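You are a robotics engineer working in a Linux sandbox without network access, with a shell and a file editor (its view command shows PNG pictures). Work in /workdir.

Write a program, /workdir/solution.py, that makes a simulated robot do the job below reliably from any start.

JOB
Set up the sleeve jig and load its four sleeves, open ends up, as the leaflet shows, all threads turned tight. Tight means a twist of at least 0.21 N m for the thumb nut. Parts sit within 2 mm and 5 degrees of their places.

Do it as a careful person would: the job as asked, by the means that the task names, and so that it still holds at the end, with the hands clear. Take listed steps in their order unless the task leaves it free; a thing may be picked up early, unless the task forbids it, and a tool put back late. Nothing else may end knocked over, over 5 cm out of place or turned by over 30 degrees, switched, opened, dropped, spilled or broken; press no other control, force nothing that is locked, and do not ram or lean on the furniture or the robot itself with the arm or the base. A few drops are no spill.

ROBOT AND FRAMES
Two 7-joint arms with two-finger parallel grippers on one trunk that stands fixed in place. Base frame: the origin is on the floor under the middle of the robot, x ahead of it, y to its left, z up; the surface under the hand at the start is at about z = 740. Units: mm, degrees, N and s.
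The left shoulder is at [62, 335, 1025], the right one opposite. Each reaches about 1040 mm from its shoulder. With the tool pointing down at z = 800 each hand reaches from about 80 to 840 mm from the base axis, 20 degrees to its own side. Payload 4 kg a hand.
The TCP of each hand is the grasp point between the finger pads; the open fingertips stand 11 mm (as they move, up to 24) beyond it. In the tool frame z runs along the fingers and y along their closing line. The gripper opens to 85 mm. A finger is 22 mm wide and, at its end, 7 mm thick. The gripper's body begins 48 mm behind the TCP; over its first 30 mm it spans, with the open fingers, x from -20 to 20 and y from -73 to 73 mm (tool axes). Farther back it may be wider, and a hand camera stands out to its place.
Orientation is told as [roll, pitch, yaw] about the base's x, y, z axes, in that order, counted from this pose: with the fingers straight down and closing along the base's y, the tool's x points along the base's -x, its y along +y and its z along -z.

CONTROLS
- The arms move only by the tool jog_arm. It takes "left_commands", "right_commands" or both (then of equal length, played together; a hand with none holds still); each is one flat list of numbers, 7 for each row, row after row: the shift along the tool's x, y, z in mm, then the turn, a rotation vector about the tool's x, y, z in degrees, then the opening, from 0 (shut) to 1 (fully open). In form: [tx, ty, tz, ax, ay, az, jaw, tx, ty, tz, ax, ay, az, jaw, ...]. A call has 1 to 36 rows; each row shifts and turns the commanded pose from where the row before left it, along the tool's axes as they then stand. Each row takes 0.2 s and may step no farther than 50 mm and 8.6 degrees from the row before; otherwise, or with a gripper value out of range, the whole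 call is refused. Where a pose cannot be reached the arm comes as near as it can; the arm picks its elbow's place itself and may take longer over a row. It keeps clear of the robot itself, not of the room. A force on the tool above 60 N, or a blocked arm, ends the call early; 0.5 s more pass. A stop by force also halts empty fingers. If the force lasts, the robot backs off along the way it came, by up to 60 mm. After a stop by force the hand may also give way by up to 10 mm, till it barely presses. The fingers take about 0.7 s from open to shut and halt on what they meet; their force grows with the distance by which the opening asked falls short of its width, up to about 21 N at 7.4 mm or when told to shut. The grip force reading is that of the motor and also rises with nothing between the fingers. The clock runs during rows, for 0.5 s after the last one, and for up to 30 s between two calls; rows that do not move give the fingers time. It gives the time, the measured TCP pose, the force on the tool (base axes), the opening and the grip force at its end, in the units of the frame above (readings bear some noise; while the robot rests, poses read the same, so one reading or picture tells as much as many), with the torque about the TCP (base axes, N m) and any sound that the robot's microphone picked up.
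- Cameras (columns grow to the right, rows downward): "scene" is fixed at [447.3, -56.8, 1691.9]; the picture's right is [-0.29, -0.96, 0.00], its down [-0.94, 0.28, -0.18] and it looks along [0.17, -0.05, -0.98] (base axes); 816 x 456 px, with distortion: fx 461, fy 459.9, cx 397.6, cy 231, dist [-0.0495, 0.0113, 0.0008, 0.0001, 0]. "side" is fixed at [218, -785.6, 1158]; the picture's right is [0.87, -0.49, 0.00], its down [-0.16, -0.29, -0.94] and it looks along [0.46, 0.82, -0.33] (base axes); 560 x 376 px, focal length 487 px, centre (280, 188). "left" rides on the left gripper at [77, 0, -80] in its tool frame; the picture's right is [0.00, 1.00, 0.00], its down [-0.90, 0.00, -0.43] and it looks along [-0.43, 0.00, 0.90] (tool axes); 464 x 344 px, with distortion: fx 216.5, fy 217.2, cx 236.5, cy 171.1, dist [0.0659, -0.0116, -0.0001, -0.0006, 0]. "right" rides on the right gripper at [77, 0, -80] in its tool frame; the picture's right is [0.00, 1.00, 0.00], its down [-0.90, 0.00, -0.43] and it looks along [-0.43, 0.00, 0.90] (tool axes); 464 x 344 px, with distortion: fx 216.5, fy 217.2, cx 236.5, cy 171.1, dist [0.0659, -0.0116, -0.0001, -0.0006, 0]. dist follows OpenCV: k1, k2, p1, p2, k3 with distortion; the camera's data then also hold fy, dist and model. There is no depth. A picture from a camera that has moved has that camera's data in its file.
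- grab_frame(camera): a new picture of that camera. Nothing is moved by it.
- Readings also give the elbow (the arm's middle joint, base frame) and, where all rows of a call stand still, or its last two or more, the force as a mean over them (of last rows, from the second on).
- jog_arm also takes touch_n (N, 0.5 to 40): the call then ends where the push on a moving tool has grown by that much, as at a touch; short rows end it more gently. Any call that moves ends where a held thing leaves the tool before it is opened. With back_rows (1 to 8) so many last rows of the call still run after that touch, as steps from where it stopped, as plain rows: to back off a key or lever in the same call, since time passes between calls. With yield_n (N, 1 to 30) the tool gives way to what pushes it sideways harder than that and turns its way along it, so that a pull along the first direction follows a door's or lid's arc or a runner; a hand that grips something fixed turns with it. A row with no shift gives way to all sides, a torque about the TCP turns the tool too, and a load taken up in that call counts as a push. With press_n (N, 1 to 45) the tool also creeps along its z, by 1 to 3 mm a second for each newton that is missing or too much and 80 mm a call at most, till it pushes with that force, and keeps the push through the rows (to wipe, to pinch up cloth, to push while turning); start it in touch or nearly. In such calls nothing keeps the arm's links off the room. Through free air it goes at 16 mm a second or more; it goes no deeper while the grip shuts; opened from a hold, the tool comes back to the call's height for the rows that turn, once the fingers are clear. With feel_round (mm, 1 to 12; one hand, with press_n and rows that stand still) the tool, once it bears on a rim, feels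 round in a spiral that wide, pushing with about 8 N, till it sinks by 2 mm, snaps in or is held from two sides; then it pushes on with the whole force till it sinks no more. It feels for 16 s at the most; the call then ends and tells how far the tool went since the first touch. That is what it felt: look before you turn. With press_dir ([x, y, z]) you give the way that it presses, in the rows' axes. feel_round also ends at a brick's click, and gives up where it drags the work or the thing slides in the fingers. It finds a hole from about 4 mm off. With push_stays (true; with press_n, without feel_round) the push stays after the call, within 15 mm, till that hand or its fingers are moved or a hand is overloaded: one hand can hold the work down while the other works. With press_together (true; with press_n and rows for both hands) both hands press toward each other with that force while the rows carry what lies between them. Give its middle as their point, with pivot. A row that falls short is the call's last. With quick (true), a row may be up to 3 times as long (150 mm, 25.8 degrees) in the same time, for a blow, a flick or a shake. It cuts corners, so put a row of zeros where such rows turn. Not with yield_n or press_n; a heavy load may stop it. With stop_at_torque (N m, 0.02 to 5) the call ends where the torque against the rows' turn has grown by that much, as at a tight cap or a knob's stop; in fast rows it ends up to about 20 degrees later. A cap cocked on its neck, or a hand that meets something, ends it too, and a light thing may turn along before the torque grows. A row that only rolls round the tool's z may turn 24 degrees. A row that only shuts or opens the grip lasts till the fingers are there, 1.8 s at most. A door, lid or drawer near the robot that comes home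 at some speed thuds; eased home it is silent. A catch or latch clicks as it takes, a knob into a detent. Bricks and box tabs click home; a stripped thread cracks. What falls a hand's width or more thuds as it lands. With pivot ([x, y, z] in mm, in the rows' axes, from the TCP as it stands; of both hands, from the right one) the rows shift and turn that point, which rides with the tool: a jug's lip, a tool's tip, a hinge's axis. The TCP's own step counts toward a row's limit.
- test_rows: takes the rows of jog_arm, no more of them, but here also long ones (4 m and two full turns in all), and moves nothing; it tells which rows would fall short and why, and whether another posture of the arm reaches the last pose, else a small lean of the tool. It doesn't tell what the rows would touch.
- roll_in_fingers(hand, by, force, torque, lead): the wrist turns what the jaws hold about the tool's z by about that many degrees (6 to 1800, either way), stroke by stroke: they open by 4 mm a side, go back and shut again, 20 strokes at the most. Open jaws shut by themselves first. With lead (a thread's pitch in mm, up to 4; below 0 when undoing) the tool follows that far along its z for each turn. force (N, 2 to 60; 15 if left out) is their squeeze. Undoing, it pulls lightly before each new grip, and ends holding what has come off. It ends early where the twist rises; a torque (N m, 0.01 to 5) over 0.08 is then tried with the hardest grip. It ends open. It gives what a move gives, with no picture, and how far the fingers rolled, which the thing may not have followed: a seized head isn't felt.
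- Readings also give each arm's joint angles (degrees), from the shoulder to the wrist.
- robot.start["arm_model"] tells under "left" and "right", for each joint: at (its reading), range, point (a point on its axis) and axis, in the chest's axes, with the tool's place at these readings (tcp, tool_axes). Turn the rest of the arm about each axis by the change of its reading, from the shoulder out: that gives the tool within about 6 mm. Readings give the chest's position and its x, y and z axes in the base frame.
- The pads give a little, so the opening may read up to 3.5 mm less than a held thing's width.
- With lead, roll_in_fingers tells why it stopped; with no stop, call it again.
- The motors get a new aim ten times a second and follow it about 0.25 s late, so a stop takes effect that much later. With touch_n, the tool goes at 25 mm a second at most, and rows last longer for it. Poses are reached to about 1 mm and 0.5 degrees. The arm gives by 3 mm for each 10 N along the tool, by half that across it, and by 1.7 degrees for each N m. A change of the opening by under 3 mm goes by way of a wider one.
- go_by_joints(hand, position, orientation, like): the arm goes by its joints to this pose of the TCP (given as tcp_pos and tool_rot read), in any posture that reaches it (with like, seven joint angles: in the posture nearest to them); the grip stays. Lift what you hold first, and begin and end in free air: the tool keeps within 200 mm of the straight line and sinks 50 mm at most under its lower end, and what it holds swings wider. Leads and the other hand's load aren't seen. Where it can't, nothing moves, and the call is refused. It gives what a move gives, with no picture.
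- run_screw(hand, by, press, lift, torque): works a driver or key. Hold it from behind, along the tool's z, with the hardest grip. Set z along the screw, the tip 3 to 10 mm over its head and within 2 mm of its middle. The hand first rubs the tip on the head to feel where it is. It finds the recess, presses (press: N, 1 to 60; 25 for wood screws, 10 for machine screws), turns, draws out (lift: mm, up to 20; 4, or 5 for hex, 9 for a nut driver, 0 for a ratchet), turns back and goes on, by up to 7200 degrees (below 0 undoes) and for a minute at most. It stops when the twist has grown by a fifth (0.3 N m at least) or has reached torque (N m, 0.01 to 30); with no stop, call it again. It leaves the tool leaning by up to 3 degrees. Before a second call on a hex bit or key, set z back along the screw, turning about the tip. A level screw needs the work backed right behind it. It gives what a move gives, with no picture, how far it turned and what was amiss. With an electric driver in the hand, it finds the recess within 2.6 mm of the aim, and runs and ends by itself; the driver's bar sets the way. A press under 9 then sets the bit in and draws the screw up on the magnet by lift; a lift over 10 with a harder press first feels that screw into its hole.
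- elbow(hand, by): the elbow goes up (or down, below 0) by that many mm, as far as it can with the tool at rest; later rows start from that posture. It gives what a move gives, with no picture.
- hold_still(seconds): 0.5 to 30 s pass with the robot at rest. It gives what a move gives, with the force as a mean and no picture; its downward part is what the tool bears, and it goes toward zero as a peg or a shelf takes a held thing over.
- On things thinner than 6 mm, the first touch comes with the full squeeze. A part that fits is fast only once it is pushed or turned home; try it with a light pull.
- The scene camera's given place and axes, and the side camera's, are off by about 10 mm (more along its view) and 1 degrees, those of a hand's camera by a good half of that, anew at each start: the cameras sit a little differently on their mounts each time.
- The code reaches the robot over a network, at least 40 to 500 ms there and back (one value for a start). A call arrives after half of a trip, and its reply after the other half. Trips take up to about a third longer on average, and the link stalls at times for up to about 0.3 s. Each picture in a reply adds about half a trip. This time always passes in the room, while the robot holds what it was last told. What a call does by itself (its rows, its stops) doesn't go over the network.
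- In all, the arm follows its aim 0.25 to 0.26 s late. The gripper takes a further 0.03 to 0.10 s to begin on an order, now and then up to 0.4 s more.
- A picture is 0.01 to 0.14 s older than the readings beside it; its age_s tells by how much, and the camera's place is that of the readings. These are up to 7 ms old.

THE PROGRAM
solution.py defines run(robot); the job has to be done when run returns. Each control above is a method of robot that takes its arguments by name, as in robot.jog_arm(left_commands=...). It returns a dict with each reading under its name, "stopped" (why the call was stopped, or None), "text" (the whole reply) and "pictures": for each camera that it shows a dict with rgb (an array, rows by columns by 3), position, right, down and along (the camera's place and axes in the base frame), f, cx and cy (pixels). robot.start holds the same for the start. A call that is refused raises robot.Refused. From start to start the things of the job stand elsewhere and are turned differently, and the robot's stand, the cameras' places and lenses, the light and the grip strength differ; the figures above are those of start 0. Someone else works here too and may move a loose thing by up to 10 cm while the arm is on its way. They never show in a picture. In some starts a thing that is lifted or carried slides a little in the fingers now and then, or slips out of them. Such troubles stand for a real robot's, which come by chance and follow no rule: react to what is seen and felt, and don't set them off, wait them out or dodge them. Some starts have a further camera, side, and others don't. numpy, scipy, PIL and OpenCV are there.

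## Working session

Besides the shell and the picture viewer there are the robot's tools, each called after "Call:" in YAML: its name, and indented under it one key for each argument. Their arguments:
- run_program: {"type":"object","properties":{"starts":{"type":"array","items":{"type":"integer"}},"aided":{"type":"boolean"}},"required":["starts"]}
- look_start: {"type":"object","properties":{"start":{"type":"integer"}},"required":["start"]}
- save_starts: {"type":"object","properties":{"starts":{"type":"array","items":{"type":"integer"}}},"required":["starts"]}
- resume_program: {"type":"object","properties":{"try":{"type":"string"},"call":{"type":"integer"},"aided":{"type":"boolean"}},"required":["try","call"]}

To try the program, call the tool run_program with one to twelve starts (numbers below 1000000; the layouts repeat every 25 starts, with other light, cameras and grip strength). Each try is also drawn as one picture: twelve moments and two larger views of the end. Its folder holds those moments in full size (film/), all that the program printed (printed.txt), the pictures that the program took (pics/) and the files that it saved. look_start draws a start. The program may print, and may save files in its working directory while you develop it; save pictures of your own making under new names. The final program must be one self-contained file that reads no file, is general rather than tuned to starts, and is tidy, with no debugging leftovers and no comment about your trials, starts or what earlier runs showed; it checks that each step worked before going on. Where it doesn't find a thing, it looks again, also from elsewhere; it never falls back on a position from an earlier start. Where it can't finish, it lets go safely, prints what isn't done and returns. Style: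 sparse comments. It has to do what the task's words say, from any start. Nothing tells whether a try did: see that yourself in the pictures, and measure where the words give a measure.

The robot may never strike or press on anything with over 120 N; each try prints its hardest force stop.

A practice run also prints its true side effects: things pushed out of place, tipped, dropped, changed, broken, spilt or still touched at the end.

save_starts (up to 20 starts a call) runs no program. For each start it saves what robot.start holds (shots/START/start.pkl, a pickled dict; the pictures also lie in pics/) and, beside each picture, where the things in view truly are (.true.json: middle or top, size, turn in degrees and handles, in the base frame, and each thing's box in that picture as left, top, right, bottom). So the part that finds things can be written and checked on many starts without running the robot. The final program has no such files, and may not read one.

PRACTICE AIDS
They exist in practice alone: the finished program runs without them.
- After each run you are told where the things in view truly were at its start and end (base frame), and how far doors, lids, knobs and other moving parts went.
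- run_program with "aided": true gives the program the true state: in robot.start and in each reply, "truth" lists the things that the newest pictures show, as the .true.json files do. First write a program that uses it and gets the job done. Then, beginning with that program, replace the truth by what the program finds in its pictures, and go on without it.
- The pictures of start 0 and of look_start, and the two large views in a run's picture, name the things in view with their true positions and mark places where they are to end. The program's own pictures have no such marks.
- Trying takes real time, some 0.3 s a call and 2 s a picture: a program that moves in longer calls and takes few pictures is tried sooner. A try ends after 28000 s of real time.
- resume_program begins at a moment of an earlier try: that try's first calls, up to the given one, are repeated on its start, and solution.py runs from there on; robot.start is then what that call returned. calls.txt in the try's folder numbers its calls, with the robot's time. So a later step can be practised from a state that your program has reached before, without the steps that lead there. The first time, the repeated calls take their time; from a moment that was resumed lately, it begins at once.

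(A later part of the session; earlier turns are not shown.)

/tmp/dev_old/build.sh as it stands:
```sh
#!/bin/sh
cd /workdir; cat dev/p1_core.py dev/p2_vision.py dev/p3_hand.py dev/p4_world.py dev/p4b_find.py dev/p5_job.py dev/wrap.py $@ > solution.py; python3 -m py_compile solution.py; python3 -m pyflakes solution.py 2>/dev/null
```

```bash
cd /workdir && ls -la . dev && wc -l dev/*.py && cat dev/build.sh
```

```text
.:
total 120
drwxr-xr-x  8 agent agent  4096 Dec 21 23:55 .
drwxr-xr-x 22 root  root   4096 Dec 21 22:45 ..
drwxr-xr-x  2 agent agent  4096 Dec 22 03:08 __pycache__
drwxr-xr-x  2 agent agent  4096 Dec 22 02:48 dev
drwxr-xr-x  2 agent agent  4096 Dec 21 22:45 pics
drwxr-xr-x 20 agent agent  4096 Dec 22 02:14 runs
drwxr-xr-x 27 agent agent  4096 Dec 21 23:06 shots
-rw-r--r--  1 agent agent 89448 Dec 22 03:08 solution.py
drwxr-xr-x  3 agent agent  4096 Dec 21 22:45 start0

dev:
total 144
drwxr-xr-x 2 agent agent  4096 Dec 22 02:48 .
drwxr-xr-x 8 agent agent  4096 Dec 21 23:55 ..
-rw-r--r-- 1 agent agent  2424 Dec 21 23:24 base.py
-rwxr-xr-x 1 agent agent   246 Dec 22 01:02 build.sh
-rw-r--r-- 1 agent agent  1489 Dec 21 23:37 collect.py
-rw-r--r-- 1 agent agent  2685 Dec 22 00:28 exp1.py
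-rw-r--r-- 1 agent agent  1907 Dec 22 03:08 inject.py
-rw-r--r-- 1 agent agent   598 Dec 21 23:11 mont.py
-rw-r--r-- 1 agent agent  2410 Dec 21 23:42 off.py
-rw-r--r-- 1 agent agent  3178 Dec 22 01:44 p1_core.py
-rw-r--r-- 1 agent agent 19727 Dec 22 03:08 p2_vision.py
-rw-r--r-- 1 agent agent  8884 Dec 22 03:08 p3_hand.py
-rw-r--r-- 1 agent agent 10563 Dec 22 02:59 p4_world.py
-rw-r--r-- 1 agent agent  5635 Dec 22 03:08 p4b_find.py
-rw-r--r-- 1 agent agent  6205 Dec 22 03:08 p4c_round.py
-rw-r--r-- 1 agent agent 32757 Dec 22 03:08 p5_job.py
-rw-r--r-- 1 agent agent  1715 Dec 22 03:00 rec.py
-rw-r--r-- 1 agent agent  2630 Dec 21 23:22 vis.py
-rw-r--r-- 1 agent agent  2499 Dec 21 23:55 wrap.py
    46 dev/base.py
    32 dev/collect.py
    45 dev/exp1.py
    40 dev/inject.py
    11 dev/mont.py
    41 dev/off.py
   131 dev/p1_core.py
   377 dev/p2_vision.py
   190 dev/p3_hand.py
   219 dev/p4_world.py
   101 dev/p4b_find.py
   108 dev/p4c_round.py
   594 dev/p5_job.py
    36 dev/rec.py
    45 dev/vis.py
    43 dev/wrap.py
  2059 total
#!/bin/sh
cd /workdir; cat dev/p1_core.py dev/p2_vision.py dev/p3_hand.py dev/p4_world.py dev/p4b_find.py dev/p4c_round.py dev/p5_job.py dev/wrap.py $@ > solution.py; python3 -m py_compile solution.py; python3 -m pyflakes solution.py 2>/dev/null
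```

```bash
cd /workdir && cat dev/p1_core.py dev/p2_vision.py
```

```text
"""Sets up the sleeve jig: nests, guide bridge, thumb nuts, then the four sleeves."""
import contextlib
import copy
import functools
import itertools

import cv2
import numpy as np
from scipy.ndimage import map_coordinates
from scipy.optimize import least_squares, minimize
from scipy.spatial.transform import Rotation

X, Y, Z = np.eye(3)
TOOL_DOWN = np.diag([-1.0, 1.0, -1.0])
UPPER_ARM, FOREARM, WRIST_TO_TCP = 420.8, 314.4, 309.5
REACH = 716.0
SURFACE = 740.0
MAX_LEAN = 56.0


class Setback(Exception):
    """A step did not work; looking again may mend it."""


@contextlib.contextmanager
def reported():
    try:
        yield
    except Setback as setback:
        print(setback)


def norm(v):
    return np.linalg.norm(v, axis=-1)


def cross(a, b):
    return np.array([a[1] * b[2] - a[2] * b[1], a[2] * b[0] - a[0] * b[2], a[0] * b[1] - a[1] * b[0]], float)


def unit(v):
    return v / np.maximum(norm(v), 1e-9)[..., None]


def flat(v):
    return np.asarray(v, float) * [1, 1, 0]


def turn(degrees):
    return cv2.Rodrigues(np.radians(np.asarray(degrees, float)))[0]


def turn_of(matrix):
    return Rotation.from_matrix(matrix).as_rotvec(degrees=True)


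def angle(a, b):
    return np.degrees(np.arctan2(norm(cross(a, b)), np.dot(a, b)))


def swing(a, b):
    """The smallest rotation that takes direction a to direction b, as a vector."""
    return unit(cross(a, b)) * angle(a, b)


def bearing(v):
    return np.degrees(np.arctan2(v[1], v[0]))


def heading(degrees):
    return turn(degrees * Z)[:, 0]


def frame_along(axis, yaw=0.0):
    return (turn(swing(Z, axis)) if axis[2] > -0.999 else turn(180 * X)) @ turn(yaw * Z)


def grid(*axes):
    return np.stack(np.meshgrid(*axes, indexing="ij"), -1).reshape(-1, len(axes)).astype(float)


def steps(half, step):
    n = int(round(half / step))
    return np.arange(-n, n + 1) * float(step)


class Pose:
    def __init__(self, pos, rot=np.eye(3)):
        self.pos, self.rot = np.array(pos, float), np.array(rot, float)

    def __call__(self, points):
        return np.asarray(points, float) @ self.rot.T + self.pos

    def __matmul__(self, other):
        return Pose(self(other.pos), self.rot @ other.rot)

    def __add__(self, shift):
        return Pose(self.pos + shift, self.rot)

    def local(self, points):
        return (np.asarray(points, float) - self.pos) @ self.rot

    def inverse(self):
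        return Pose(-self.pos @ self.rot, self.rot.T)

    def nudged(self, twist, axes=np.eye(3)):
        return Pose(self.pos + axes @ twist[:3], turn(axes @ twist[3:]) @ self.rot)

    def turned(self, degrees):
        return Pose(self.pos, self.rot @ turn(degrees))

    def levelled(self):
        return Pose(self.pos, turn(bearing(self.rot[:, 0]) * Z))

    @property
    def axis(self):
        return self.rot[:, 2]


def tool_rot(yaw, lean=np.zeros(3)):
    return turn(lean) @ turn(yaw * Z) @ TOOL_DOWN


def yaw_and_lean(rot):
    lean = swing(-Z, rot[:, 2])
    return bearing(-(turn(-lean) @ rot)[:, 0]), lean


def tip_length(opening):
    """How far the fingertips stand beyond the TCP."""
    return np.interp(opening, [0, 22, 43, 64, 85], [24.0, 23.4, 21.4, 17.4, 11.0])


# Shapes, in mm. The jig's origin is midway between the discs' top faces; its y runs to the left.
BENCH = -45.0
PLATE_TOP = -33.0
POCKET_FLOOR = -12.0
POST_SHOULDER = 24.0
BRIDGE_TOP = 34.0
STUD_TOP = 41.0
NEST_FLOOR = -4.5
HOLDER = np.array([10.0, -225.0, -19.0])
HOLE_FLOOR = -20.0
OTHER_STATION = -368.0
HOLDER_HOLES = grid([-22, 22], [-20, 20], [0])
POSTS = (128.0, -128.0)
STATIONS = ((74.0, "blue", "aluminium"), (30.0, "red", "copper"), (-30.0, "blue", "aluminium"), (-74.0, "red", "copper"))


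@functools.lru_cache(maxsize=None)
def ring(radius, z, count, y=0.0):
    a = np.arange(count) * 2 * np.pi / count
    return np.c_[radius * np.cos(a), y + radius * np.sin(a), 0 * a + z, -np.sin(a), np.cos(a), 0 * a]


def segment(a, b, count):
    a, b = np.array(a, float), np.array(b, float)
    return np.c_[a + (np.arange(count)[:, None] + 0.5) / count * (b - a), np.tile(unit(b - a), (count, 1))]


def rectangle(half_x, half_y, z, spacing):
    corners = [(half_x, half_y, z), (-half_x, half_y, z), (-half_x, -half_y, z), (half_x, -half_y, z)]
    return np.vstack([segment(a, b, int(norm(np.subtract(a, b)) / spacing))
                      for a, b in zip(corners, corners[1:] + corners[:1])])


def jig_outline(eye):
    return np.vstack([ring(45.7, 0, 90, y) for y in (-52, 52)] + [ring(12.2, 0, 28, y) for y, _, _ in STATIONS])


def holder_outline(eye):
    return np.vstack([rectangle(40, 37.5, 0, 4)] + [ring(5, 0, 12) + np.r_[hole, 0, 0, 0] for hole in HOLDER_HOLES])


class Cylinder:
    """A round part: (radius, length) sections from its top or open end, at +z, downward."""

    def __init__(self, name, colour, sections, bore, grip_depth):
        self.name, self.colour, self.bore, self.grip_depth = name, colour, bore, grip_depth
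        self.radius, self.height = sections[0][0], sum(length for _, length in sections)
        self.width, self.half = 2 * self.radius, np.array([self.radius, self.radius, self.height / 2])
        levels = self.height / 2 - np.cumsum([0] + [length for _, length in sections])
        self.sections = [(radius, top, bottom) for (radius, _), top, bottom in zip(sections, levels, levels[1:])]
        self.surface = np.vstack([ring(radius, z, 12)[:, :3] for radius, top, bottom in self.sections
                                  for z in np.linspace(top, bottom, 2 + int((top - bottom) / 6))])

    def outline(self, eye):
        parts, distance = [], norm(eye[:2])
        for radius, top, bottom in self.sections:
            count = int(np.clip(3.3 * radius, 24, 40))
            for end, z in ((1, top), (-1, bottom)):
                if end * (eye[2] - z) < 0.15 * norm(eye) or (end > 0 and radius < self.radius):
                    arc = ring(radius, z - 0.15 * end * self.radius ** 0.5, count)
                    parts.append(arc[arc[:, :2] @ eye[:2] > radius ** 2])
                else:
                    parts.append(ring(0.96 * radius, z, count))
                    if self.bore > 4 and (end > 0 or radius < self.radius):
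                        parts.append(ring(self.bore, z, 20))
            if distance > 0.2 * norm(eye):
                for side in (1, -1):
                    foot = radius * heading(bearing(eye) + side * np.degrees(np.arccos(min(radius / distance, 1))))
                    parts.append(segment(foot + bottom * Z, foot + top * Z, int((top - bottom) / 2.2)))
        points = np.vstack(parts)
        below = np.maximum(self.sections[0][2] - points[:, 2:3], 0) * (eye[2] > 0)
        crossing = points[:, :2] + (eye[:2] - points[:, :2]) * below / (abs(eye[2]) + below + 1)
        return points[(norm(crossing) > self.radius) | (norm(points[:, :2]) > 0.9 * self.radius)
                      | (points[:, 2] > self.sections[0][2]) | (eye[2] < self.sections[0][2])]


class Bar:
    """The guide bridge, its length along y. It is the same either way up and either way round."""
    name, colour, width, height, radius = "guide bridge", "grey", 30.0, 10.0, 0.0
    half = np.array([15.0, 144.0, 5.0])
    holes = POSTS + tuple(y for y, _, _ in STATIONS)
    surface = grid([-15, 15], steps(144, 8), [-5, 5])

    def outline(self, eye):
        face, side = 5 * np.sign(eye[2] + 1e-9), 15 * np.sign(eye[0])
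        parts = [rectangle(14.8, 143.8, face, 4)] + [ring(6.0, face, 16, y) for y in self.holes]
        if abs(eye[0]) > 30:
            parts.append(segment((side, -144, -face), (side, 144, -face), 36))
        return np.vstack(parts)


NESTS = {colour: Cylinder(f"{colour} nest", colour, [(11.0, 26.0)], 6.0, 12.0) for colour in ("red", "blue")}
SLEEVES = {metal: Cylinder(f"{metal} sleeve", metal, [(4.0, 65.0)], 3.3, 17.0) for metal in ("copper", "aluminium")}
NUT = Cylinder("thumb nut", "brass", [(14.0, 10.5), (8.5, 5.5)], 4.9, 13.5)
BRIDGE = Bar()


def finger_hulls(opening):
    """Corner points of the convex pieces of both fingers, in the tool frame."""
    half, tip = opening / 2, tip_length(opening)
    pieces = [(11, [(half, tip), (half + 7.5, tip), (half + 8, tip - 15), (half + 15, tip - 38), (half, tip - 38)]),
              (18, [(half + 1, tip - 39), (half + 19, tip - 37), (62 + half / 4, -56), (62 + half / 4, -80), (12, -80)])]
    return [np.array([(x, side * y, z) for y, z in profile for x in (-depth, depth)])
            for depth, profile in pieces for side in (1, -1)]


class View:
    """A picture of a hand camera. `mount` is the correction to where that camera is said to sit."""

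    def __init__(self, picture, mount, tool, opening):
        self.focal = np.array([picture["f"], picture.get("fy", picture["f"])])
        self.centre = np.array([picture["cx"], picture["cy"]])
        self.dist = np.array(picture.get("dist", np.zeros(5)), float)
        self.stated = Pose(picture["position"], np.c_[picture["right"], picture["down"], picture["along"]])
        self.tool, self.opening = tool, opening
        self.raw = cv2.GaussianBlur(picture["rgb"].astype(np.float32), (0, 0), 0.6)
        self.size = np.array(self.raw.shape[1::-1])
        self.remount(mount)
        self.sort_colours()
        self.find_edges()

    def remount(self, mount):
        self.camera = self.stated @ Pose(mount[:3], turn(mount[3:]))
        self.free = np.zeros(self.raw.shape[:2], bool)
        self.free[2:-2, 3:-2] = True
        self.free = self.without(map(self.tool, finger_hulls(self.opening))).free

    def without(self, hulls):
        """This view with the convex bodies blanked out."""
        view, mask = copy.copy(self), self.free.astype(np.uint8)
        for hull in hulls:
            hull = hull[self.camera.local(hull)[:, 2] > 0]
            if len(hull):
                cv2.fillConvexPoly(mask, cv2.convexHull(np.round(self.project(hull)).astype(np.int32)), 0)
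        view.free = mask > 0
        return view

    def past(self, solids, point):
        """This view without the solids that stand in front of the point."""
        def in_front(solid):
            gap = solid.distance(point)
            away = unit(solid.distance(point + 0.1 * np.eye(3)) - gap)
            return gap > 0 and (self.camera.pos - point) @ away < -gap and solid.distance(sight).min() < 40
        sight = np.linspace(point, self.camera.pos, 20)
        return self.without(solid.corners(0.5) for solid in solids if in_front(solid))

    def sort_colours(self):
        """Colour classes, with the green mat as the reference for the colour cast."""
        smooth = cv2.GaussianBlur(self.raw, (0, 0), 0.7) + 4
        red, blue = np.log(smooth[..., 0] / smooth[..., 1]), np.log(smooth[..., 2] / smooth[..., 1])
        mat = (red < -0.17) & (red > -0.8) & (blue < 0.08) & (smooth[..., 1] > 50)
        self.light = smooth[..., 1] / (np.median(smooth[..., 1][mat]) if mat.any() else 128)
        if mat.sum() > 500:
            unclipped = np.clip((259 - smooth[..., 1:].max(-1)) / 20, 0, 1)
            red = red - unclipped * (np.median(red[mat]) + 0.36)
            blue = blue - unclipped * (np.median(blue[mat]) + 0.25)
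        pale = (np.abs(red) < 0.21) & (np.abs(blue + 0.03) < 0.25) & (self.light > 0.6)
        copper = (red > 0.05) & (blue < np.minimum(-0.33, -0.4 * red)) & (blue > -0.4 - 1.8 * red)
        sheen = cv2.morphologyEx(copper.astype(np.uint8), cv2.MORPH_CLOSE, np.ones((11, 11), np.uint8)) > 0
        self.colours = {
            "bench": (np.abs(red + 0.42) < 0.22) & (np.abs(blue + 0.25) < 0.2) & (self.light > 0.2),
            "grey": pale,
            "aluminium": pale,
            "red": (red > 0.4) & (blue > -0.4 * red),
            "blue": (blue > 0.25) & (red < -0.3),
            "copper": sheen & (red > -0.12) & (blue < -0.4 * red),
            "brass": (red < 0.4) & (((red > -0.12) & (blue < np.where(smooth[..., 0] > 235, -0.17, -0.36)))
                                    | ((red > -0.35) & (blue < -0.55))),
        }

    def find_edges(self):
        """Edge direction (doubled angle) times a strength that saturates."""
        image = np.log(self.raw + 30)
        gx, gy = (cv2.Sobel(image, cv2.CV_32F, *d, scale=1 / 8) for d in ((1, 0), (0, 1)))
        field = np.dstack([(gx * gx - gy * gy).sum(-1), 2 * (gx * gy).sum(-1)])
        strength = norm(field)[..., None]
        self.field = cv2.GaussianBlur(field / (strength + 0.07 ** 2), (0, 0), 0.8)

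    def project(self, points, camera=None):
        q = (camera or self.camera).local(points)
        x, y = q[..., 0] / np.maximum(q[..., 2], 1), q[..., 1] / np.maximum(q[..., 2], 1)
        k1, k2, p1, p2, k3 = self.dist
        r = np.minimum(x * x + y * y, 2.5)
        gain = 1 + r * (k1 + r * (k2 + r * k3)) + 2 * (p1 * y + p2 * x)
        return np.clip(np.stack([x * gain + p2 * r, y * gain + p1 * r], -1) * self.focal + self.centre, -3000, 3000)

    def ray(self, pixel):
        matrix = np.array([[self.focal[0], 0, self.centre[0]], [0, self.focal[1], self.centre[1]], [0, 0, 1]])
        return unit(self.camera.rot @ [*cv2.undistortPoints(np.array([[pixel]], float), matrix, self.dist).ravel(), 1])

    def on_level(self, pixel, z):
        ray = self.ray(pixel)
        return self.camera.pos + ray * (z - self.camera.pos[2]) / min(ray[2], -0.05)

    def at(self, image, pixels):
        index = np.clip(np.round(pixels), 0, self.size - 1).astype(int)
        return image[index[..., 1], index[..., 0]]

    def colour_at(self, points):
        return np.median(self.at(self.raw, self.project(points)), 0) + 8

    def sees(self, points):
        return self.at(self.free, self.project(points))

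    def share(self, colour, points):
        """The part of the visible points that has this colour."""
        pixels = self.project(points)
        seen = self.at(self.free, pixels)
        return self.at(self.colours[colour], pixels)[seen].sum() / max(seen.sum(), 0.3 * len(points), 1)

    def trace(self, outline, pose, floor=-np.inf):
        """The outline's visible points in its own frame, their pixels and their normals in the picture."""
        model = outline(pose.local(self.camera.pos))
        points = pose(model[:, :3])
        pixels = self.project(points)
        tangents = unit(self.project(pose(model[:, :3] + 0.1 * model[:, 3:])) - pixels)
        keep = self.at(self.free, pixels) & (points[:, 2] > floor)
        return model[keep, :3], pixels[keep], np.c_[tangents[:, 1], -tangents[:, 0]][keep]

    def edge_match(self, pixels, normals):
        doubled = np.c_[normals[:, 0] ** 2 - normals[:, 1] ** 2, 2 * normals[:, 0] * normals[:, 1]]
        return (self.at(self.field, pixels) * doubled).sum(-1) * self.at(self.free, pixels)

    def nearest_edges(self, pixels, normals, span):
        """The strongest edge near each pixel along its normal, and whether there is one."""
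        t = steps(span + 1, 0.25)
        xy = pixels[:, None] + normals[:, None] * t[:, None]
        profile = np.stack([map_coordinates(self.raw[..., c], [xy[..., 1], xy[..., 0]], order=1, mode="nearest")
                            for c in range(3)], -1)
        slope, t = norm(profile[:, 4:] - profile[:, :-4]), t[2:-2]
        best = np.clip((slope * np.exp(-0.5 * (t / span) ** 2)).argmax(1), 2, len(t) - 3)
        before, peak, after = (slope[np.arange(len(best)), best + d] for d in (-2, 0, 2))
        offset = t[best] + np.clip(0.25 * (before - after) / np.minimum(before - 2 * peak + after, -1e-6), -0.5, 0.5)
        found = (peak > 3 + 0.02 * profile.mean((1, 2))) & (peak >= before) & (peak >= after)
        return pixels + normals * offset[:, None], found


def search(views, outline, poses, shifts, floor=-np.inf):
    """The pose and shift at which the outline lies best on edges, with its score."""
    best = (-1.0, poses[0])
    for pose in poses:
        total, count = np.zeros(len(shifts)), 0
        for view in views:
            points, _, normals = view.trace(outline, pose, floor)
            total += view.edge_match(view.project(pose(points) + shifts[:, None]), normals).sum(-1)
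            count += len(points)
        score = total / max(count, 30)
        if score.max() > best[0]:
            best = (score.max(), pose + shifts[score.argmax()])
    return best


def matches(view, outline, pose, span, floor=-np.inf):
    points, pixels, normals = view.trace(outline, pose, floor)
    if not len(points):
        return points, pixels, normals, 0
    edges, found = view.nearest_edges(pixels, normals, span)
    return points[found], edges[found], normals[found], len(points)


def refine(views, outline, pose, spread, axes=np.eye(3), floor=-np.inf, spans=(3, 2, 1.5, 1.2)):
    """Fits the outline to edges. `spread` is the doubt in shift and turn about `axes`.

    Returns the pose and the part of the outline that lies on an edge."""
    spread, twist = np.maximum(spread, 1e-3), np.zeros(6)
    for span in spans:
        found = [matches(view, outline, pose.nudged(twist, axes), span, floor) for view in views]

        def errors(twist):
            moved = pose.nudged(twist, axes)
            return np.concatenate([((view.project(moved(points)) - edges) * normals).sum(1)
                                   for view, (points, edges, normals, _) in zip(views, found)])
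        for _ in range(3):
            error = errors(twist)
            slope = np.stack([errors(twist + 0.01 * d) - error for d in np.eye(6)], 1) / 0.01
            weight = 1 / (1 + (error / (0.3 * span)) ** 2)
            twist = twist - np.linalg.solve(slope.T * weight @ slope + np.diag(spread ** -2),
                                            slope.T @ (weight * error) + twist / spread ** 2)
    return pose.nudged(twist, axes), (np.abs(errors(twist)) < 0.7).sum() / max(sum(f[3] for f in found), 30)


def spot_jig(view, z):
    """Looks for the two discs on the level z."""
    places = grid(np.arange(300, 950, 3), np.arange(-600, 450, 3), [z])
    places = places[view.sees(places)]
    middle = Pose(view.on_level(view.centre * [1, 0.7], z))
    rim = ring(45.7, 0, 32)
    normals = view.project(middle(rim[:, :3] + 0.1 * rim[:, 3:])) - view.project(middle(rim[:, :3]))
    score = view.edge_match(view.project(places[:, None] + rim[:, :3]), unit(normals[:, ::-1] * [1, -1])).mean(1)
    peaks = []
    for _ in range(8):
        peaks.append(places[score.argmax()])
        score[norm(places - peaks[-1]) < 15] = -1
    best = (0.0, None)
    for a, b in itertools.combinations(peaks, 2):
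        if abs(norm(a - b) - 104) < 14:
            pose = Pose((a + b) / 2, turn(((bearing(a - b)) % 180 - 90) * Z))
            best = max(best, fit_jig([view], pose, 6)[::-1], key=lambda fit: fit[0])
    return Pose([*best[1].pos[:2], z], best[1].levelled().rot) if best[0] > 0.5 else None


def fit_jig(views, guess, doubt):
    poses = [guess.nudged(np.r_[0, 0, dz, 0, 0, yaw]) for dz in (-9, -4.5, 0, 4.5, 9) for yaw in (-2, 0, 2)]
    _, pose = search(views, jig_outline, poses, grid(steps(doubt, 1.5), steps(doubt, 1.5), [0]))
    return refine(views, jig_outline, pose, [9, 9, 9, 1, 1, 3])


def calibrate(views, jig, jig_known):
    """The camera's mount and the jig's pose from several views of the jig, and how well they agree."""
    found = []
    for view in views:
        pose, support = fit_jig([view], jig, 21)
        found.append(matches(view, jig_outline, pose, 1.5) if support > 0.45 else None)
    views, found = [v for v, f in zip(views, found) if f], [f for f in found if f]
    if len(views) < 2:
        return np.zeros(6), jig, 0.0
    spread = np.r_[8, 8, 8, 1.5, 1.5, 1.5, [1, 1, 0.3, 0.02] if jig_known else [50, 50, 0.3, 50]]

    def jig_at(p):
        return jig.nudged(np.r_[p[6:9], 0, 0, p[9]])

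    def errors(p):
        mount, pose = Pose(p[:3], turn(p[3:6])), jig_at(p)
        return np.concatenate([((view.project(pose(points), view.stated @ mount) - edges) * normals).sum(1)
                               for view, (points, edges, normals, _) in zip(views, found)] + [0.3 * p / spread])
    p = least_squares(errors, np.zeros(10), loss="soft_l1").x
    for span in (2, 1.5, 1.2):
        for view in views:
            view.remount(p[:6])
        found = [matches(view, jig_outline, jig_at(p), span) for view in views]
        p = least_squares(errors, p, loss="cauchy", f_scale=0.3).x
    return p[:6], jig_at(p), (np.abs(errors(p)[:-10]) < 0.7).sum() / sum(f[3] for f in found)


def blobs(view, colour):
    """Area, middle pixel and thickness of each patch of this colour, the largest first."""
    mask = cv2.morphologyEx((view.colours[colour] & view.free).astype(np.uint8), cv2.MORPH_CLOSE, np.ones((3, 3), np.uint8))
    _, labels, stats, middles = cv2.connectedComponentsWithStats(mask)
    depth, areas = cv2.distanceTransform(mask, cv2.DIST_L2, 3), stats[:, 4]
    return [(areas[i], middles[i], 2 * depth[labels == i].max()) for i in np.argsort(-areas) if i and areas[i] > 15]


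class Chart:
    """Several views laid together on one level, seen from above."""
    CELL = 2.0

    def __init__(self, views, centre, z, reach=440):
        side = steps(reach, self.CELL)
        self.places = (grid(side, side, [0]) + [centre[0], centre[1], z]).reshape(len(side), len(side), 3)
        seen, bench, pale = np.zeros((3, len(side), len(side)), np.float32)
        for view in views:
            pixels = view.project(self.places)
            weight = view.at(view.free, pixels) * unit(view.camera.pos - self.places)[..., 2] ** 4
            seen += weight
            bench += weight * view.at(view.colours["bench"], pixels)
            pale += weight * view.at(view.colours["grey"], pixels)
        self.bench, self.pale = bench / (seen + 1e-3), pale / (seen + 1e-3)

    def best_match(self, pale_boxes, surround, other_boxes, yaws, allowed):
        """Where boxes (x, y, half x, half y) are best filled with pale colour, and the other ones with the surround."""
        side = steps(max(max(abs(x) + hx, abs(y) + hy) for x, y, hx, hy in pale_boxes + other_boxes) * 1.15, self.CELL)
        cells = grid(side, side, [0]).reshape(len(side), len(side), 3)
        allowed, best = allowed(self.places), (-1.0, None)
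        for yaw in yaws:
            local, score = cells @ turn(yaw * Z), allowed.astype(np.float32)
            for layer, boxes in ((self.pale, pale_boxes), (surround, other_boxes)):
                kernel = sum((np.abs(local[..., 0] - x) <= hx) & (np.abs(local[..., 1] - y) <= hy) for x, y, hx, hy in boxes)
                score = score * cv2.filter2D(layer, -1, (kernel / kernel.sum()).astype(np.float32))
            if score.max() > best[0]:
                best = (score.max(), Pose(self.places.reshape(-1, 3)[score.argmax()], turn(yaw * Z)))
        return best

    def is_bare(self, points):
        index = np.clip(np.round((points - self.places[0, 0]) / self.CELL), 0, len(self.bench) - 1).astype(int)
        return self.bench[index[:, 0], index[:, 1]].mean() > 0.85
```

```bash
cd /workdir && cat dev/p3_hand.py dev/p4_world.py
```

```text
class Hand:
    """One arm, its gripper and its camera."""

    def __init__(self, robot, name):
        self.robot, self.name = robot, name
        self.side = 1 if name == "left" else -1
        start = robot.start
        self.shoulder = start["chest position"] + np.array(start["arm_model"][name]["point"][1]) @ start["chest axes"]
        self.mount = np.zeros(6)
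        self.jig = None
        self.jaw = 85.0
        self.load = self.lost = None
        self.parked = False
        self.read(start)
        self.lose_aim()
        camera = start["pictures"][name]
        self.eye, self.gaze = self.pose.local(camera["position"]), np.array(camera["along"]) @ self.pose.rot

    def lose_aim(self):
        self.aim, self.doubt = self.pose, 4.0

    def read(self, reply):
        def get(key):
            return reply[f"{self.name}_{key}"]
        rot = Rotation.from_euler("xyz", get("tool_rot"), degrees=True).as_matrix() @ TOOL_DOWN
        self.pose = Pose(get("tcp_pos"), rot)
        self.opening = get("opening")
        self.last_joint = get("joint angles")[6]
        self.force = np.array(reply.get(f"{self.name}_mean force", get("wrist_force")))
        self.torque = np.array(get("ft_torque"))
        return reply

    def call(self, control, **arguments):
        try:
            return self.read(getattr(self.robot, control)(**arguments))
        except self.robot.Refused as refusal:
            raise Setback(f"the {self.name} hand refused: {refusal}")

    def to_wrist(self, pose):
        return pose.pos - WRIST_TO_TCP * pose.axis - self.shoulder

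    def outward(self, point):
        return unit(flat(point - self.shoulder))

    def winding(self, pose):
        """How far the last joint is turned from the stop at which the camera faces the shoulder."""
        return (self.side * (yaw_and_lean(pose.rot)[0] - bearing(self.to_wrist(pose))) + 15) % 360 - 15

    def reaches(self, pose):
        wrist = self.to_wrist(pose)
        distance, hinge = norm(wrist), cross(Z, unit(flat(wrist)))
        if not 250 < distance < REACH:
            return False
        dip = np.arccos((distance ** 2 + FOREARM ** 2 - UPPER_ARM ** 2) / (2 * distance * FOREARM))
        forearm = turn(np.degrees(dip) * hinge) @ unit(wrist)
        margin = 40 * abs(pose.axis @ hinge)
        return (pose.axis @ cross(hinge, forearm) > 0.05 and angle(pose.axis, forearm) < 111
                and 8 + margin < self.winding(pose) < 315 - margin)

    def drawn_in(self, pose):
        """The pose, brought toward the shoulder if it is too far off."""
        wrist = self.to_wrist(pose)
        return pose + -unit(flat(wrist)) * max(0.0, norm(flat(wrist)) - np.sqrt(REACH ** 2 - wrist[2] ** 2) + 1)

    def facing(self, point, winding, lean=0.0):
        """A tool orientation over the point, leaning away from the shoulder."""
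        out = self.outward(point)
        return tool_rot(bearing(out) + self.side * winding, lean * cross(out, Z))

    def peering(self, point, direction, distance):
        """The pose in which the camera looks at the point from that direction."""
        away = unit(flat(direction))
        rot = tool_rot(bearing(-away), (angle(direction, Z) - angle(self.gaze, Z)) * cross(Z, away))
        return Pose(point + distance * direction - rot @ self.eye, rot)

    def path(self, start, goal, wound, step):
        yaw0, lean0 = yaw_and_lean(start.rot)
        yaw1, lean1 = yaw_and_lean(goal.rot)
        spin = (yaw1 - yaw0 + 180) % 360 - 180
        if abs(spin) > 20:
            needed = self.side * (self.winding(goal) - wound) + bearing(self.to_wrist(goal)) - bearing(self.to_wrist(start))
            spin += 360 * round((needed - spin) / 360)
        count = int(np.ceil(max(norm(goal.pos - start.pos) / step, (abs(spin) + norm(lean1 - lean0)) / 8.0, 1e-3)))
        speed = np.ones(count) if count < 3 else np.r_[0.35, 0.7, np.ones(count - 2), 0.7, 0.35]
        return [Pose(start.pos + s * (goal.pos - start.pos), tool_rot(yaw0 + s * spin, lean0 + s * (lean1 - lean0)))
                for s in np.cumsum(speed) / speed.sum()]

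    def play(self, poses, **options):
        """Sends the poses as rows. Returns True if a touch, or the torque asked for, ended them."""
        for first in range(0, len(poses), 36):
            batch = poses[first:first + 36]
            reply = self.call("jog_arm", **self.rows(batch), **options)
            stopped = reply["stopped"] or ""
            short = any("out of reach" in key for key in reply)
            if "on the row's line" in stopped:
                way = unit(batch[-1].pos - self.aim.pos)
                self.aim = Pose(self.aim.pos + way * (way @ (self.pose.pos - self.aim.pos)), batch[-1].rot)
                self.doubt += 0.3
            elif stopped or short:
                self.lose_aim()
            else:
                self.aim = batch[-1]
            if self.load and ("left the tool" in stopped or self.opening < 3):
                self.lost, self.load = self.load, None
                raise Setback(f"the {self.lost.kind.name} slipped out of the fingers")
            if "asked" in stopped:
                return True
            if stopped or short:
                raise Setback(f"the {self.name} hand was stopped: {stopped or 'out of reach'}")
        return False

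    def course(self, goals, step):
        poses, start = [], self.aim
        wound = self.winding(start)
        wound += 360 * round((165 - self.last_joint - wound) / 360)
        for goal in goals:
            poses += self.path(start, goal, wound, step)
            start, wound = goal, self.winding(goal)
        return poses

    def rows(self, poses):
        moves = [a.inverse() @ b for a, b in zip([self.aim] + poses, poses)]
        rows = [float(v) for move in moves for v in (*move.pos, *turn_of(move.rot), min(self.jaw / 85.0, 1.0))]
        return {f"{self.name}_commands": rows}

    def can_go(self, *goals):
        poses = self.course(goals, 40)
        return "fall short" not in self.robot.test_rows(**self.rows(poses[::-1 - len(poses) // 36][::-1]))["text"]

    def move(self, *goals, step=None):
        """Goes through the poses in free air and comes to rest at the last."""
        self.doubt += 0.02 + (0.003 * norm(goals[-1].pos - self.aim.pos)) ** 2
        self.play(self.course(goals, step or (25 if self.load else 42)) + [goals[-1]] * 2)
        gain = self.doubt / (self.doubt + 0.4)
        self.aim = self.aim.nudged(gain * np.r_[self.pose.pos - self.aim.pos, turn_of(self.pose.rot @ self.aim.rot.T)])
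        self.doubt *= 1 - gain

    def settle(self, goal, tolerance=0.55):
        """Works off what the joints' friction leaves of the way to a pose near by."""
        for gain in (1.0, 0.7, 0.7, 0.5):
            shift, twist = goal.pos - self.pose.pos, turn_of(goal.rot @ self.pose.rot.T)
            if norm(shift * [1, 1, 0.5]) < tolerance and norm(twist) < 0.45:
                return
            target = self.aim.nudged(gain * np.r_[shift, twist])
            self.play(self.course([target], 10) + [target])

    def feel(self, goal, force, step=5.0):
        """Goes slowly to the pose. Returns True if a touch ended that."""
        return self.play(self.course([goal], step) + [goal], touch_n=force)

    def press(self, poses, force, **options):
        """Goes through the poses while pushing downward, then eases off."""
        down = [float(v) for v in -Z @ self.pose.rot]
        self.call("jog_arm", **self.rows(poses), press_n=force, press_dir=down, **options)
        self.lose_aim()

    def feel_for_hole(self, width):
        self.press([self.aim] * 2, 10, feel_round=width)

    def wiggle(self, degrees):
        swings = degrees * np.sin(np.linspace(0, 2 * np.pi, 25))
        self.press([self.aim.nudged(np.r_[0, 0, 0, 0, 0, yaw]) for yaw in swings], 5)

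    def screw(self, lead, torque):
        """Turns a nut down for as long as one call allows, and unwinds the wrist. Returns the angle."""
        self.load = None
        reply = self.call("roll_in_fingers", hand=self.name, by=1800, lead=lead, torque=torque)
        self.jaw = self.opening
        self.lose_aim()
        unwind = self.side * (self.last_joint - np.clip(self.last_joint, -70, 70))
        self.move(self.aim.nudged(np.r_[0, 0, 0, 0, 0, unwind]))
        return reply["fingers rolled"]

    def resists(self, torque):
        """Whether the gripped thing withstands this clockwise twist."""
        return self.play([self.aim.turned(degrees * Z) for degrees in range(2, 40, 2)], stop_at_torque=torque)

    def open(self, width):
        self.jaw, self.load = width, None
        self.play([self.aim])

    def shut(self):
        self.jaw = 0.0
        self.play([self.aim])

    def look(self):
        picture = self.robot.grab_frame(camera=self.name)["pictures"][self.name]
        return View(picture, self.mount, self.pose, self.opening)


class Solid:
    """A box whose upright edges are rounded by `radius`."""

    def __init__(self, pose, half, radius=0.0):
        self.pose, self.half, self.radius = pose, np.array(half, float), radius

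    @property
    def top(self):
        return self.corners()[:, 2].max()

    def distance(self, points):
        q = np.abs(self.pose.local(points)) - self.half
        around = q[..., :2] + self.radius
        side = norm(np.maximum(around, 0)) + np.minimum(around.max(-1), 0) - self.radius
        return np.hypot(np.maximum(side, 0), np.maximum(q[..., 2], 0)) + np.minimum(np.maximum(side, q[..., 2]), 0)

    def corners(self, margin=0.0):
        rim = ring(self.radius + margin, 0, 24)[:, :3]
        inner = self.half + [-self.radius, -self.radius, margin]
        return self.pose((grid(*[(-1, 1)] * 3)[:, None] * inner + rim).reshape(-1, 3))


class Thing(Solid):
    def __init__(self, kind, pose):
        super().__init__(pose, kind.half, kind.radius)
        self.kind = kind


class Slot:
    """A part's place in the jig's frame. Its foot meets the jig at `entry`; `rim` is the surface round it."""

    def __init__(self, kind, y, bottom, entry, rim, max_lean):
        self.kind, self.depth, self.rim, self.max_lean = kind, entry - bottom, rim, max_lean
        self.seat = Pose([0, y, bottom + kind.height / 2])
        self.thing, self.done = None, False

    def __str__(self):
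        y = self.seat.pos[1]
        return self.kind.name + (f" {abs(y):.0f} mm {'left' if y > 0 else 'right'} of the middle" if y else "")


def fixtures(jig, holder):
    def block(frame, x, y, half_x, half_y, low, high, radius=0.0):
        return Solid(frame @ Pose([x, y, (low + high) / 2]), (half_x, half_y, (high - low) / 2), radius)
    solids = [block(jig, 0, 0, 2000, 2000, BENCH - 100, BENCH), block(jig, 0, 0, 57.5, 150, BENCH, PLATE_TOP),
              block(jig, 30, OTHER_STATION - 300, 102, 300, BENCH, 15),
              block(holder, 0, 0, 40, 37.5, -26, 0), block(holder, 0, 0, 66, 11, -26, -20)]
    for side in (1, -1):
        solids += [block(jig, 0, 52 * side, 46.5, 46.5, PLATE_TOP, 0, 46.5), block(jig, 135, 100 * side, 30, 7, BENCH, -31),
                   block(jig, 0, 128 * side, 9, 9, PLATE_TOP, POST_SHOULDER, 9), block(jig, 0, 128 * side, 4, 4, 0, STUD_TOP, 4)]
        solids += [block(jig, x, 137 * side, 6, 6, PLATE_TOP, -29, 6) for x in (-44, 44)]
    return solids


def leaflet_solid(lower_edge):
    return Solid(lower_edge @ Pose([0, 0, 0], turn(30 * Y)) @ Pose([20, 0, 148]), (22, 218, 155))


@functools.lru_cache
def hand_cloud(opening):
    """Points on the outside of the fingers, the gripper, its camera and the wrist, in the tool frame."""
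    points = []
    for hull, spacing in zip(finger_hulls(opening), (5, 5, 11, 11)):
        profile = hull[::2]
        for a, b in zip(profile, np.roll(profile, -1, 0)):
            line = np.linspace(a, b, int(norm(b - a) / spacing) + 2)[:-1]
            points += [line * [across, 1, 1] for across in np.linspace(-1, 1, int(2 * abs(a[0]) / spacing) + 1)]
    points += [ring(radius, z, 16)[:, :3] for radius, z in ((38, -78), (40, -110), (48, -150), (48, -200), (50, -260), (55, -320))]
    points += [grid([62, 80, 98], [-18, 0, 18], [-70, -90, -112]), grid([60, 90, 120], [-40, 0, 40], [-130, -165]),
               grid([-62], [-28, 0, 28], [-95, -120, -145])]
    return np.vstack(points)


def gaps(points, solids, limit):
    """The distance from the points to each solid that may be within the limit."""
    middle = points.mean(0)
    size = norm(points - middle).max()
    return np.array([solid.distance(points).min() for solid in solids if solid.distance(middle) < size + limit] + [limit])


def put_down(places, solids):
    """The places, each on the highest of the solids that stands there."""
    tops = [np.where(solid.distance(flat(places) + (solid.top - 0.5) * Z) < 0, solid.top, 0) for solid in solids]
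    return flat(places) + np.max(tops, 0)[:, None] * Z


def crowding(points, solids):
    near = gaps(points, solids, 10.0)
    return np.inf if near.min() < 0.5 else 0.6 * (np.maximum(10 - near, 0) ** 2).sum()


def lean_of(tool):
    return angle(tool.axis, -Z)


def lowest(kind, pose):
    return pose(kind.surface)[:, 2].min()


def lowest_fingertip(tool, span):
    return tool(grid([-11, 11], [-span / 2 - 11, span / 2 + 11], [tip_length(span)]))[:, 2].min()


def gripping(tips, closing, along, span, floor):
    """The tool pose with its fingertips at a point, or as far above it as the floor asks."""
    tool = Pose(tips - tip_length(span) * along, np.c_[cross(closing, along), closing, along])
    return tool + max(0.0, floor - lowest_fingertip(tool, span)) * Z


def bridge_grasps(pose, floor):
    """Grips across the bridge's width; if it is far rolled over, upright grips that reach down round all of it."""
    length = pose.rot[:, 1]
    across = unit(cross(length, Z))
    down = cross(length, across)
    rolled = (np.degrees(np.arctan2(pose.axis @ across, -pose.axis @ down)) + 90) % 180 - 90
    square, deep = (turn(rolled * length), 10) if abs(rolled) < 12 else (np.eye(3), 14)
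    for side, roll, pitch, shift in itertools.product((1, -1), steps(20, 5), steps(24, 12), steps(50, 25)):
        rot = square @ turn(roll * length) @ turn(pitch * across)
        span = np.ptp(pose(BRIDGE.surface) @ rot @ across)
        tool = gripping(pose.pos + shift * length + deep * rot @ down, side * rot @ across, rot @ down, span, floor)
        yield tool, span, 3 * abs(roll) + (1 + abs(rolled) / 12) * abs(pitch) + 0.8 * abs(shift)


def side_grasps(kind, pose, floor, slants=(0, 10, 20, 30, 36, 42, 48, 60, 75, 90, 105, 120, 132, 138, 150, 165, 180)):
    """Grips across a round part, with the fingers at a slant to its axis."""
    _, top, bottom = kind.sections[0]
    spine = pose(np.arange(bottom + 0.5, top)[:, None] * Z)
    level = unit(cross(Z, pose.axis)) if abs(pose.axis[2]) < 0.999 else Y
    for spin, slant in itertools.product(range(0, 360, 15), slants):
        closing = turn(spin * pose.axis) @ level
        forward = cross(closing, pose.axis)
        sine, cosine = np.sin(np.radians(slant)), np.cos(np.radians(slant))
        along = sine * forward - cosine * pose.axis
        if angle(along, -Z) > MAX_LEAN or abs(closing[2]) > 0.55:
            continue
        deep = min(kind.height - 1.5, 24 if abs(cosine) > 0.6 else kind.height / 2 + 11)
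        across = 9 * sine if slant < 125 else min(9 * sine, max(kind.radius - 1.5 + 11 * cosine, 0))
        depths = [(kind.grip_depth, 0)] * (slant < 40) + [(deep, 5)] * (slant > 25)
        for (depth, extra), side, offset in itertools.product(depths, (1, -1), (0, 4, -4)):
            tips = pose.pos + np.copysign(1, cosine) * (kind.height / 2 - depth + 11 * sine) * pose.axis + across * forward
            tool = gripping(tips + offset * cross(closing, along), side * closing, along, kind.width, floor)
            x, _, z = tool.local(spine).T
            contact = ((np.abs(x) < 11) & (z < tip_length(kind.width))).sum()
            overreach = (tool(grid([-11, 11], [0], [tip_length(kind.width)])) - pose.pos) @ forward
            if contact >= 4 and overreach.max() > 2.2:
                yield tool, kind.width, lean_of(tool) + extra + 4 * abs(offset) + 4 * max(0, 9 - contact) + 60 * abs(closing[2])


def end_grasps(kind, pose, floor):
    """Grips on the two ends of a lying part."""
    across = unit(cross(pose.axis, Z))
    for side, lean, offset in itertools.product((1, -1), steps(30, 15), steps(8, 4)):
        along = turn(lean * pose.axis) @ cross(pose.axis, across)
        tool = gripping(pose.pos + 9 * along + offset * across, side * pose.axis, along, kind.height, floor)
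        if tool.local(pose.pos)[2] < tip_length(kind.height) - 1:
            yield tool, kind.height, 30 + lean_of(tool) + 2 * abs(offset)


def grasps(thing):
    """Ways to grip a thing: (tool pose, width between the pads, cost)."""
    kind, pose = thing.kind, thing.pose
    floor = lowest(kind, pose) + (0.7 if kind in SLEEVES.values() else 1.5)
    if kind is BRIDGE:
        return list(bridge_grasps(pose, floor))
    return [*side_grasps(kind, pose, floor), *(end_grasps(kind, pose, floor) if abs(pose.axis[2]) < 0.3 else ())]


def held(thing, tool, span):
    """The thing in the tool's frame, as pads this far apart hold it."""
    pose = tool.inverse() @ thing.pose
    if thing.kind is BRIDGE:
        pose = pose.turned(180 * Y) if pose.axis[2] > 0 else pose
        length = unit(pose.rot[:, 1] * [1, 0, 1])
        up = Y if span < 18 else unit(pose.axis * [1, abs(pose.axis[1]) > 0.12, 1])
        rot = np.c_[unit(cross(length, up)), length, unit(cross(cross(length, up), length))]
    elif abs(pose.axis[1]) > 0.7:
        rot = turn(-90 * np.sign(pose.axis[1]) * X)
    else:
        axis = unit(pose.axis * [1, 0, 1])
        rot = np.c_[cross(Y, axis), Y, axis]
    return Thing(thing.kind, Pose(pose.pos * [1, 0, 1], rot))


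def seatings(seat, load):
    """The tool poses that put the held part at `seat`."""
    back = load.pose.inverse()
    tools = [seat.turned(spin * Z) @ back for spin in range(0, 360, 180 if load.kind is BRIDGE else 15)]
    return [tool for tool in tools if lean_of(tool) < MAX_LEAN]


def nearest_seating(seat, load, tool):
    if load.kind is BRIDGE:
        tools = [seat.turned(spin * Z) @ load.pose.inverse() for spin in (0, 180)]
        return max(tools, key=lambda pose: np.trace(pose.rot.T @ tool.rot))
    part = tool @ load.pose
    return Pose(seat.pos, turn(swing(part.axis, seat.axis)) @ part.rot) @ load.pose.inverse()


def resting(kind, place, tilt, yaw=0.0):
    """The pose of a part that stands (tilt 0), lies (90) or stands on its head (180) on this place."""
    pose = Pose(place, turn(yaw * Z) @ turn(tilt * Y))
    return pose + (pose.pos[2] - lowest(kind, pose)) * Z


def headroom(tool, opening):
    """How high the fingertips are, or the rest of the hand less a margin if that is lower."""
    cloud = hand_cloud(round(opening + 9))
    return (tool(cloud)[:, 2] - 5 * (cloud[:, 2] < -40)).min()


def best_rest(load, room):
    """The most upright tilt at which the held part can be put on the bench with this much headroom."""
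    for tilt in (0, 90) if load.kind is not BRIDGE else (0, 15, 30, 45):
        if any(headroom(tool, load.kind.width) > room and (load.kind is not BRIDGE or abs(tool.rot[2, 1]) < 0.4)
               for tool in seatings(resting(load.kind, np.zeros(3), tilt), load)):
            return tilt
    return 180 if load.kind is not BRIDGE else 54
```

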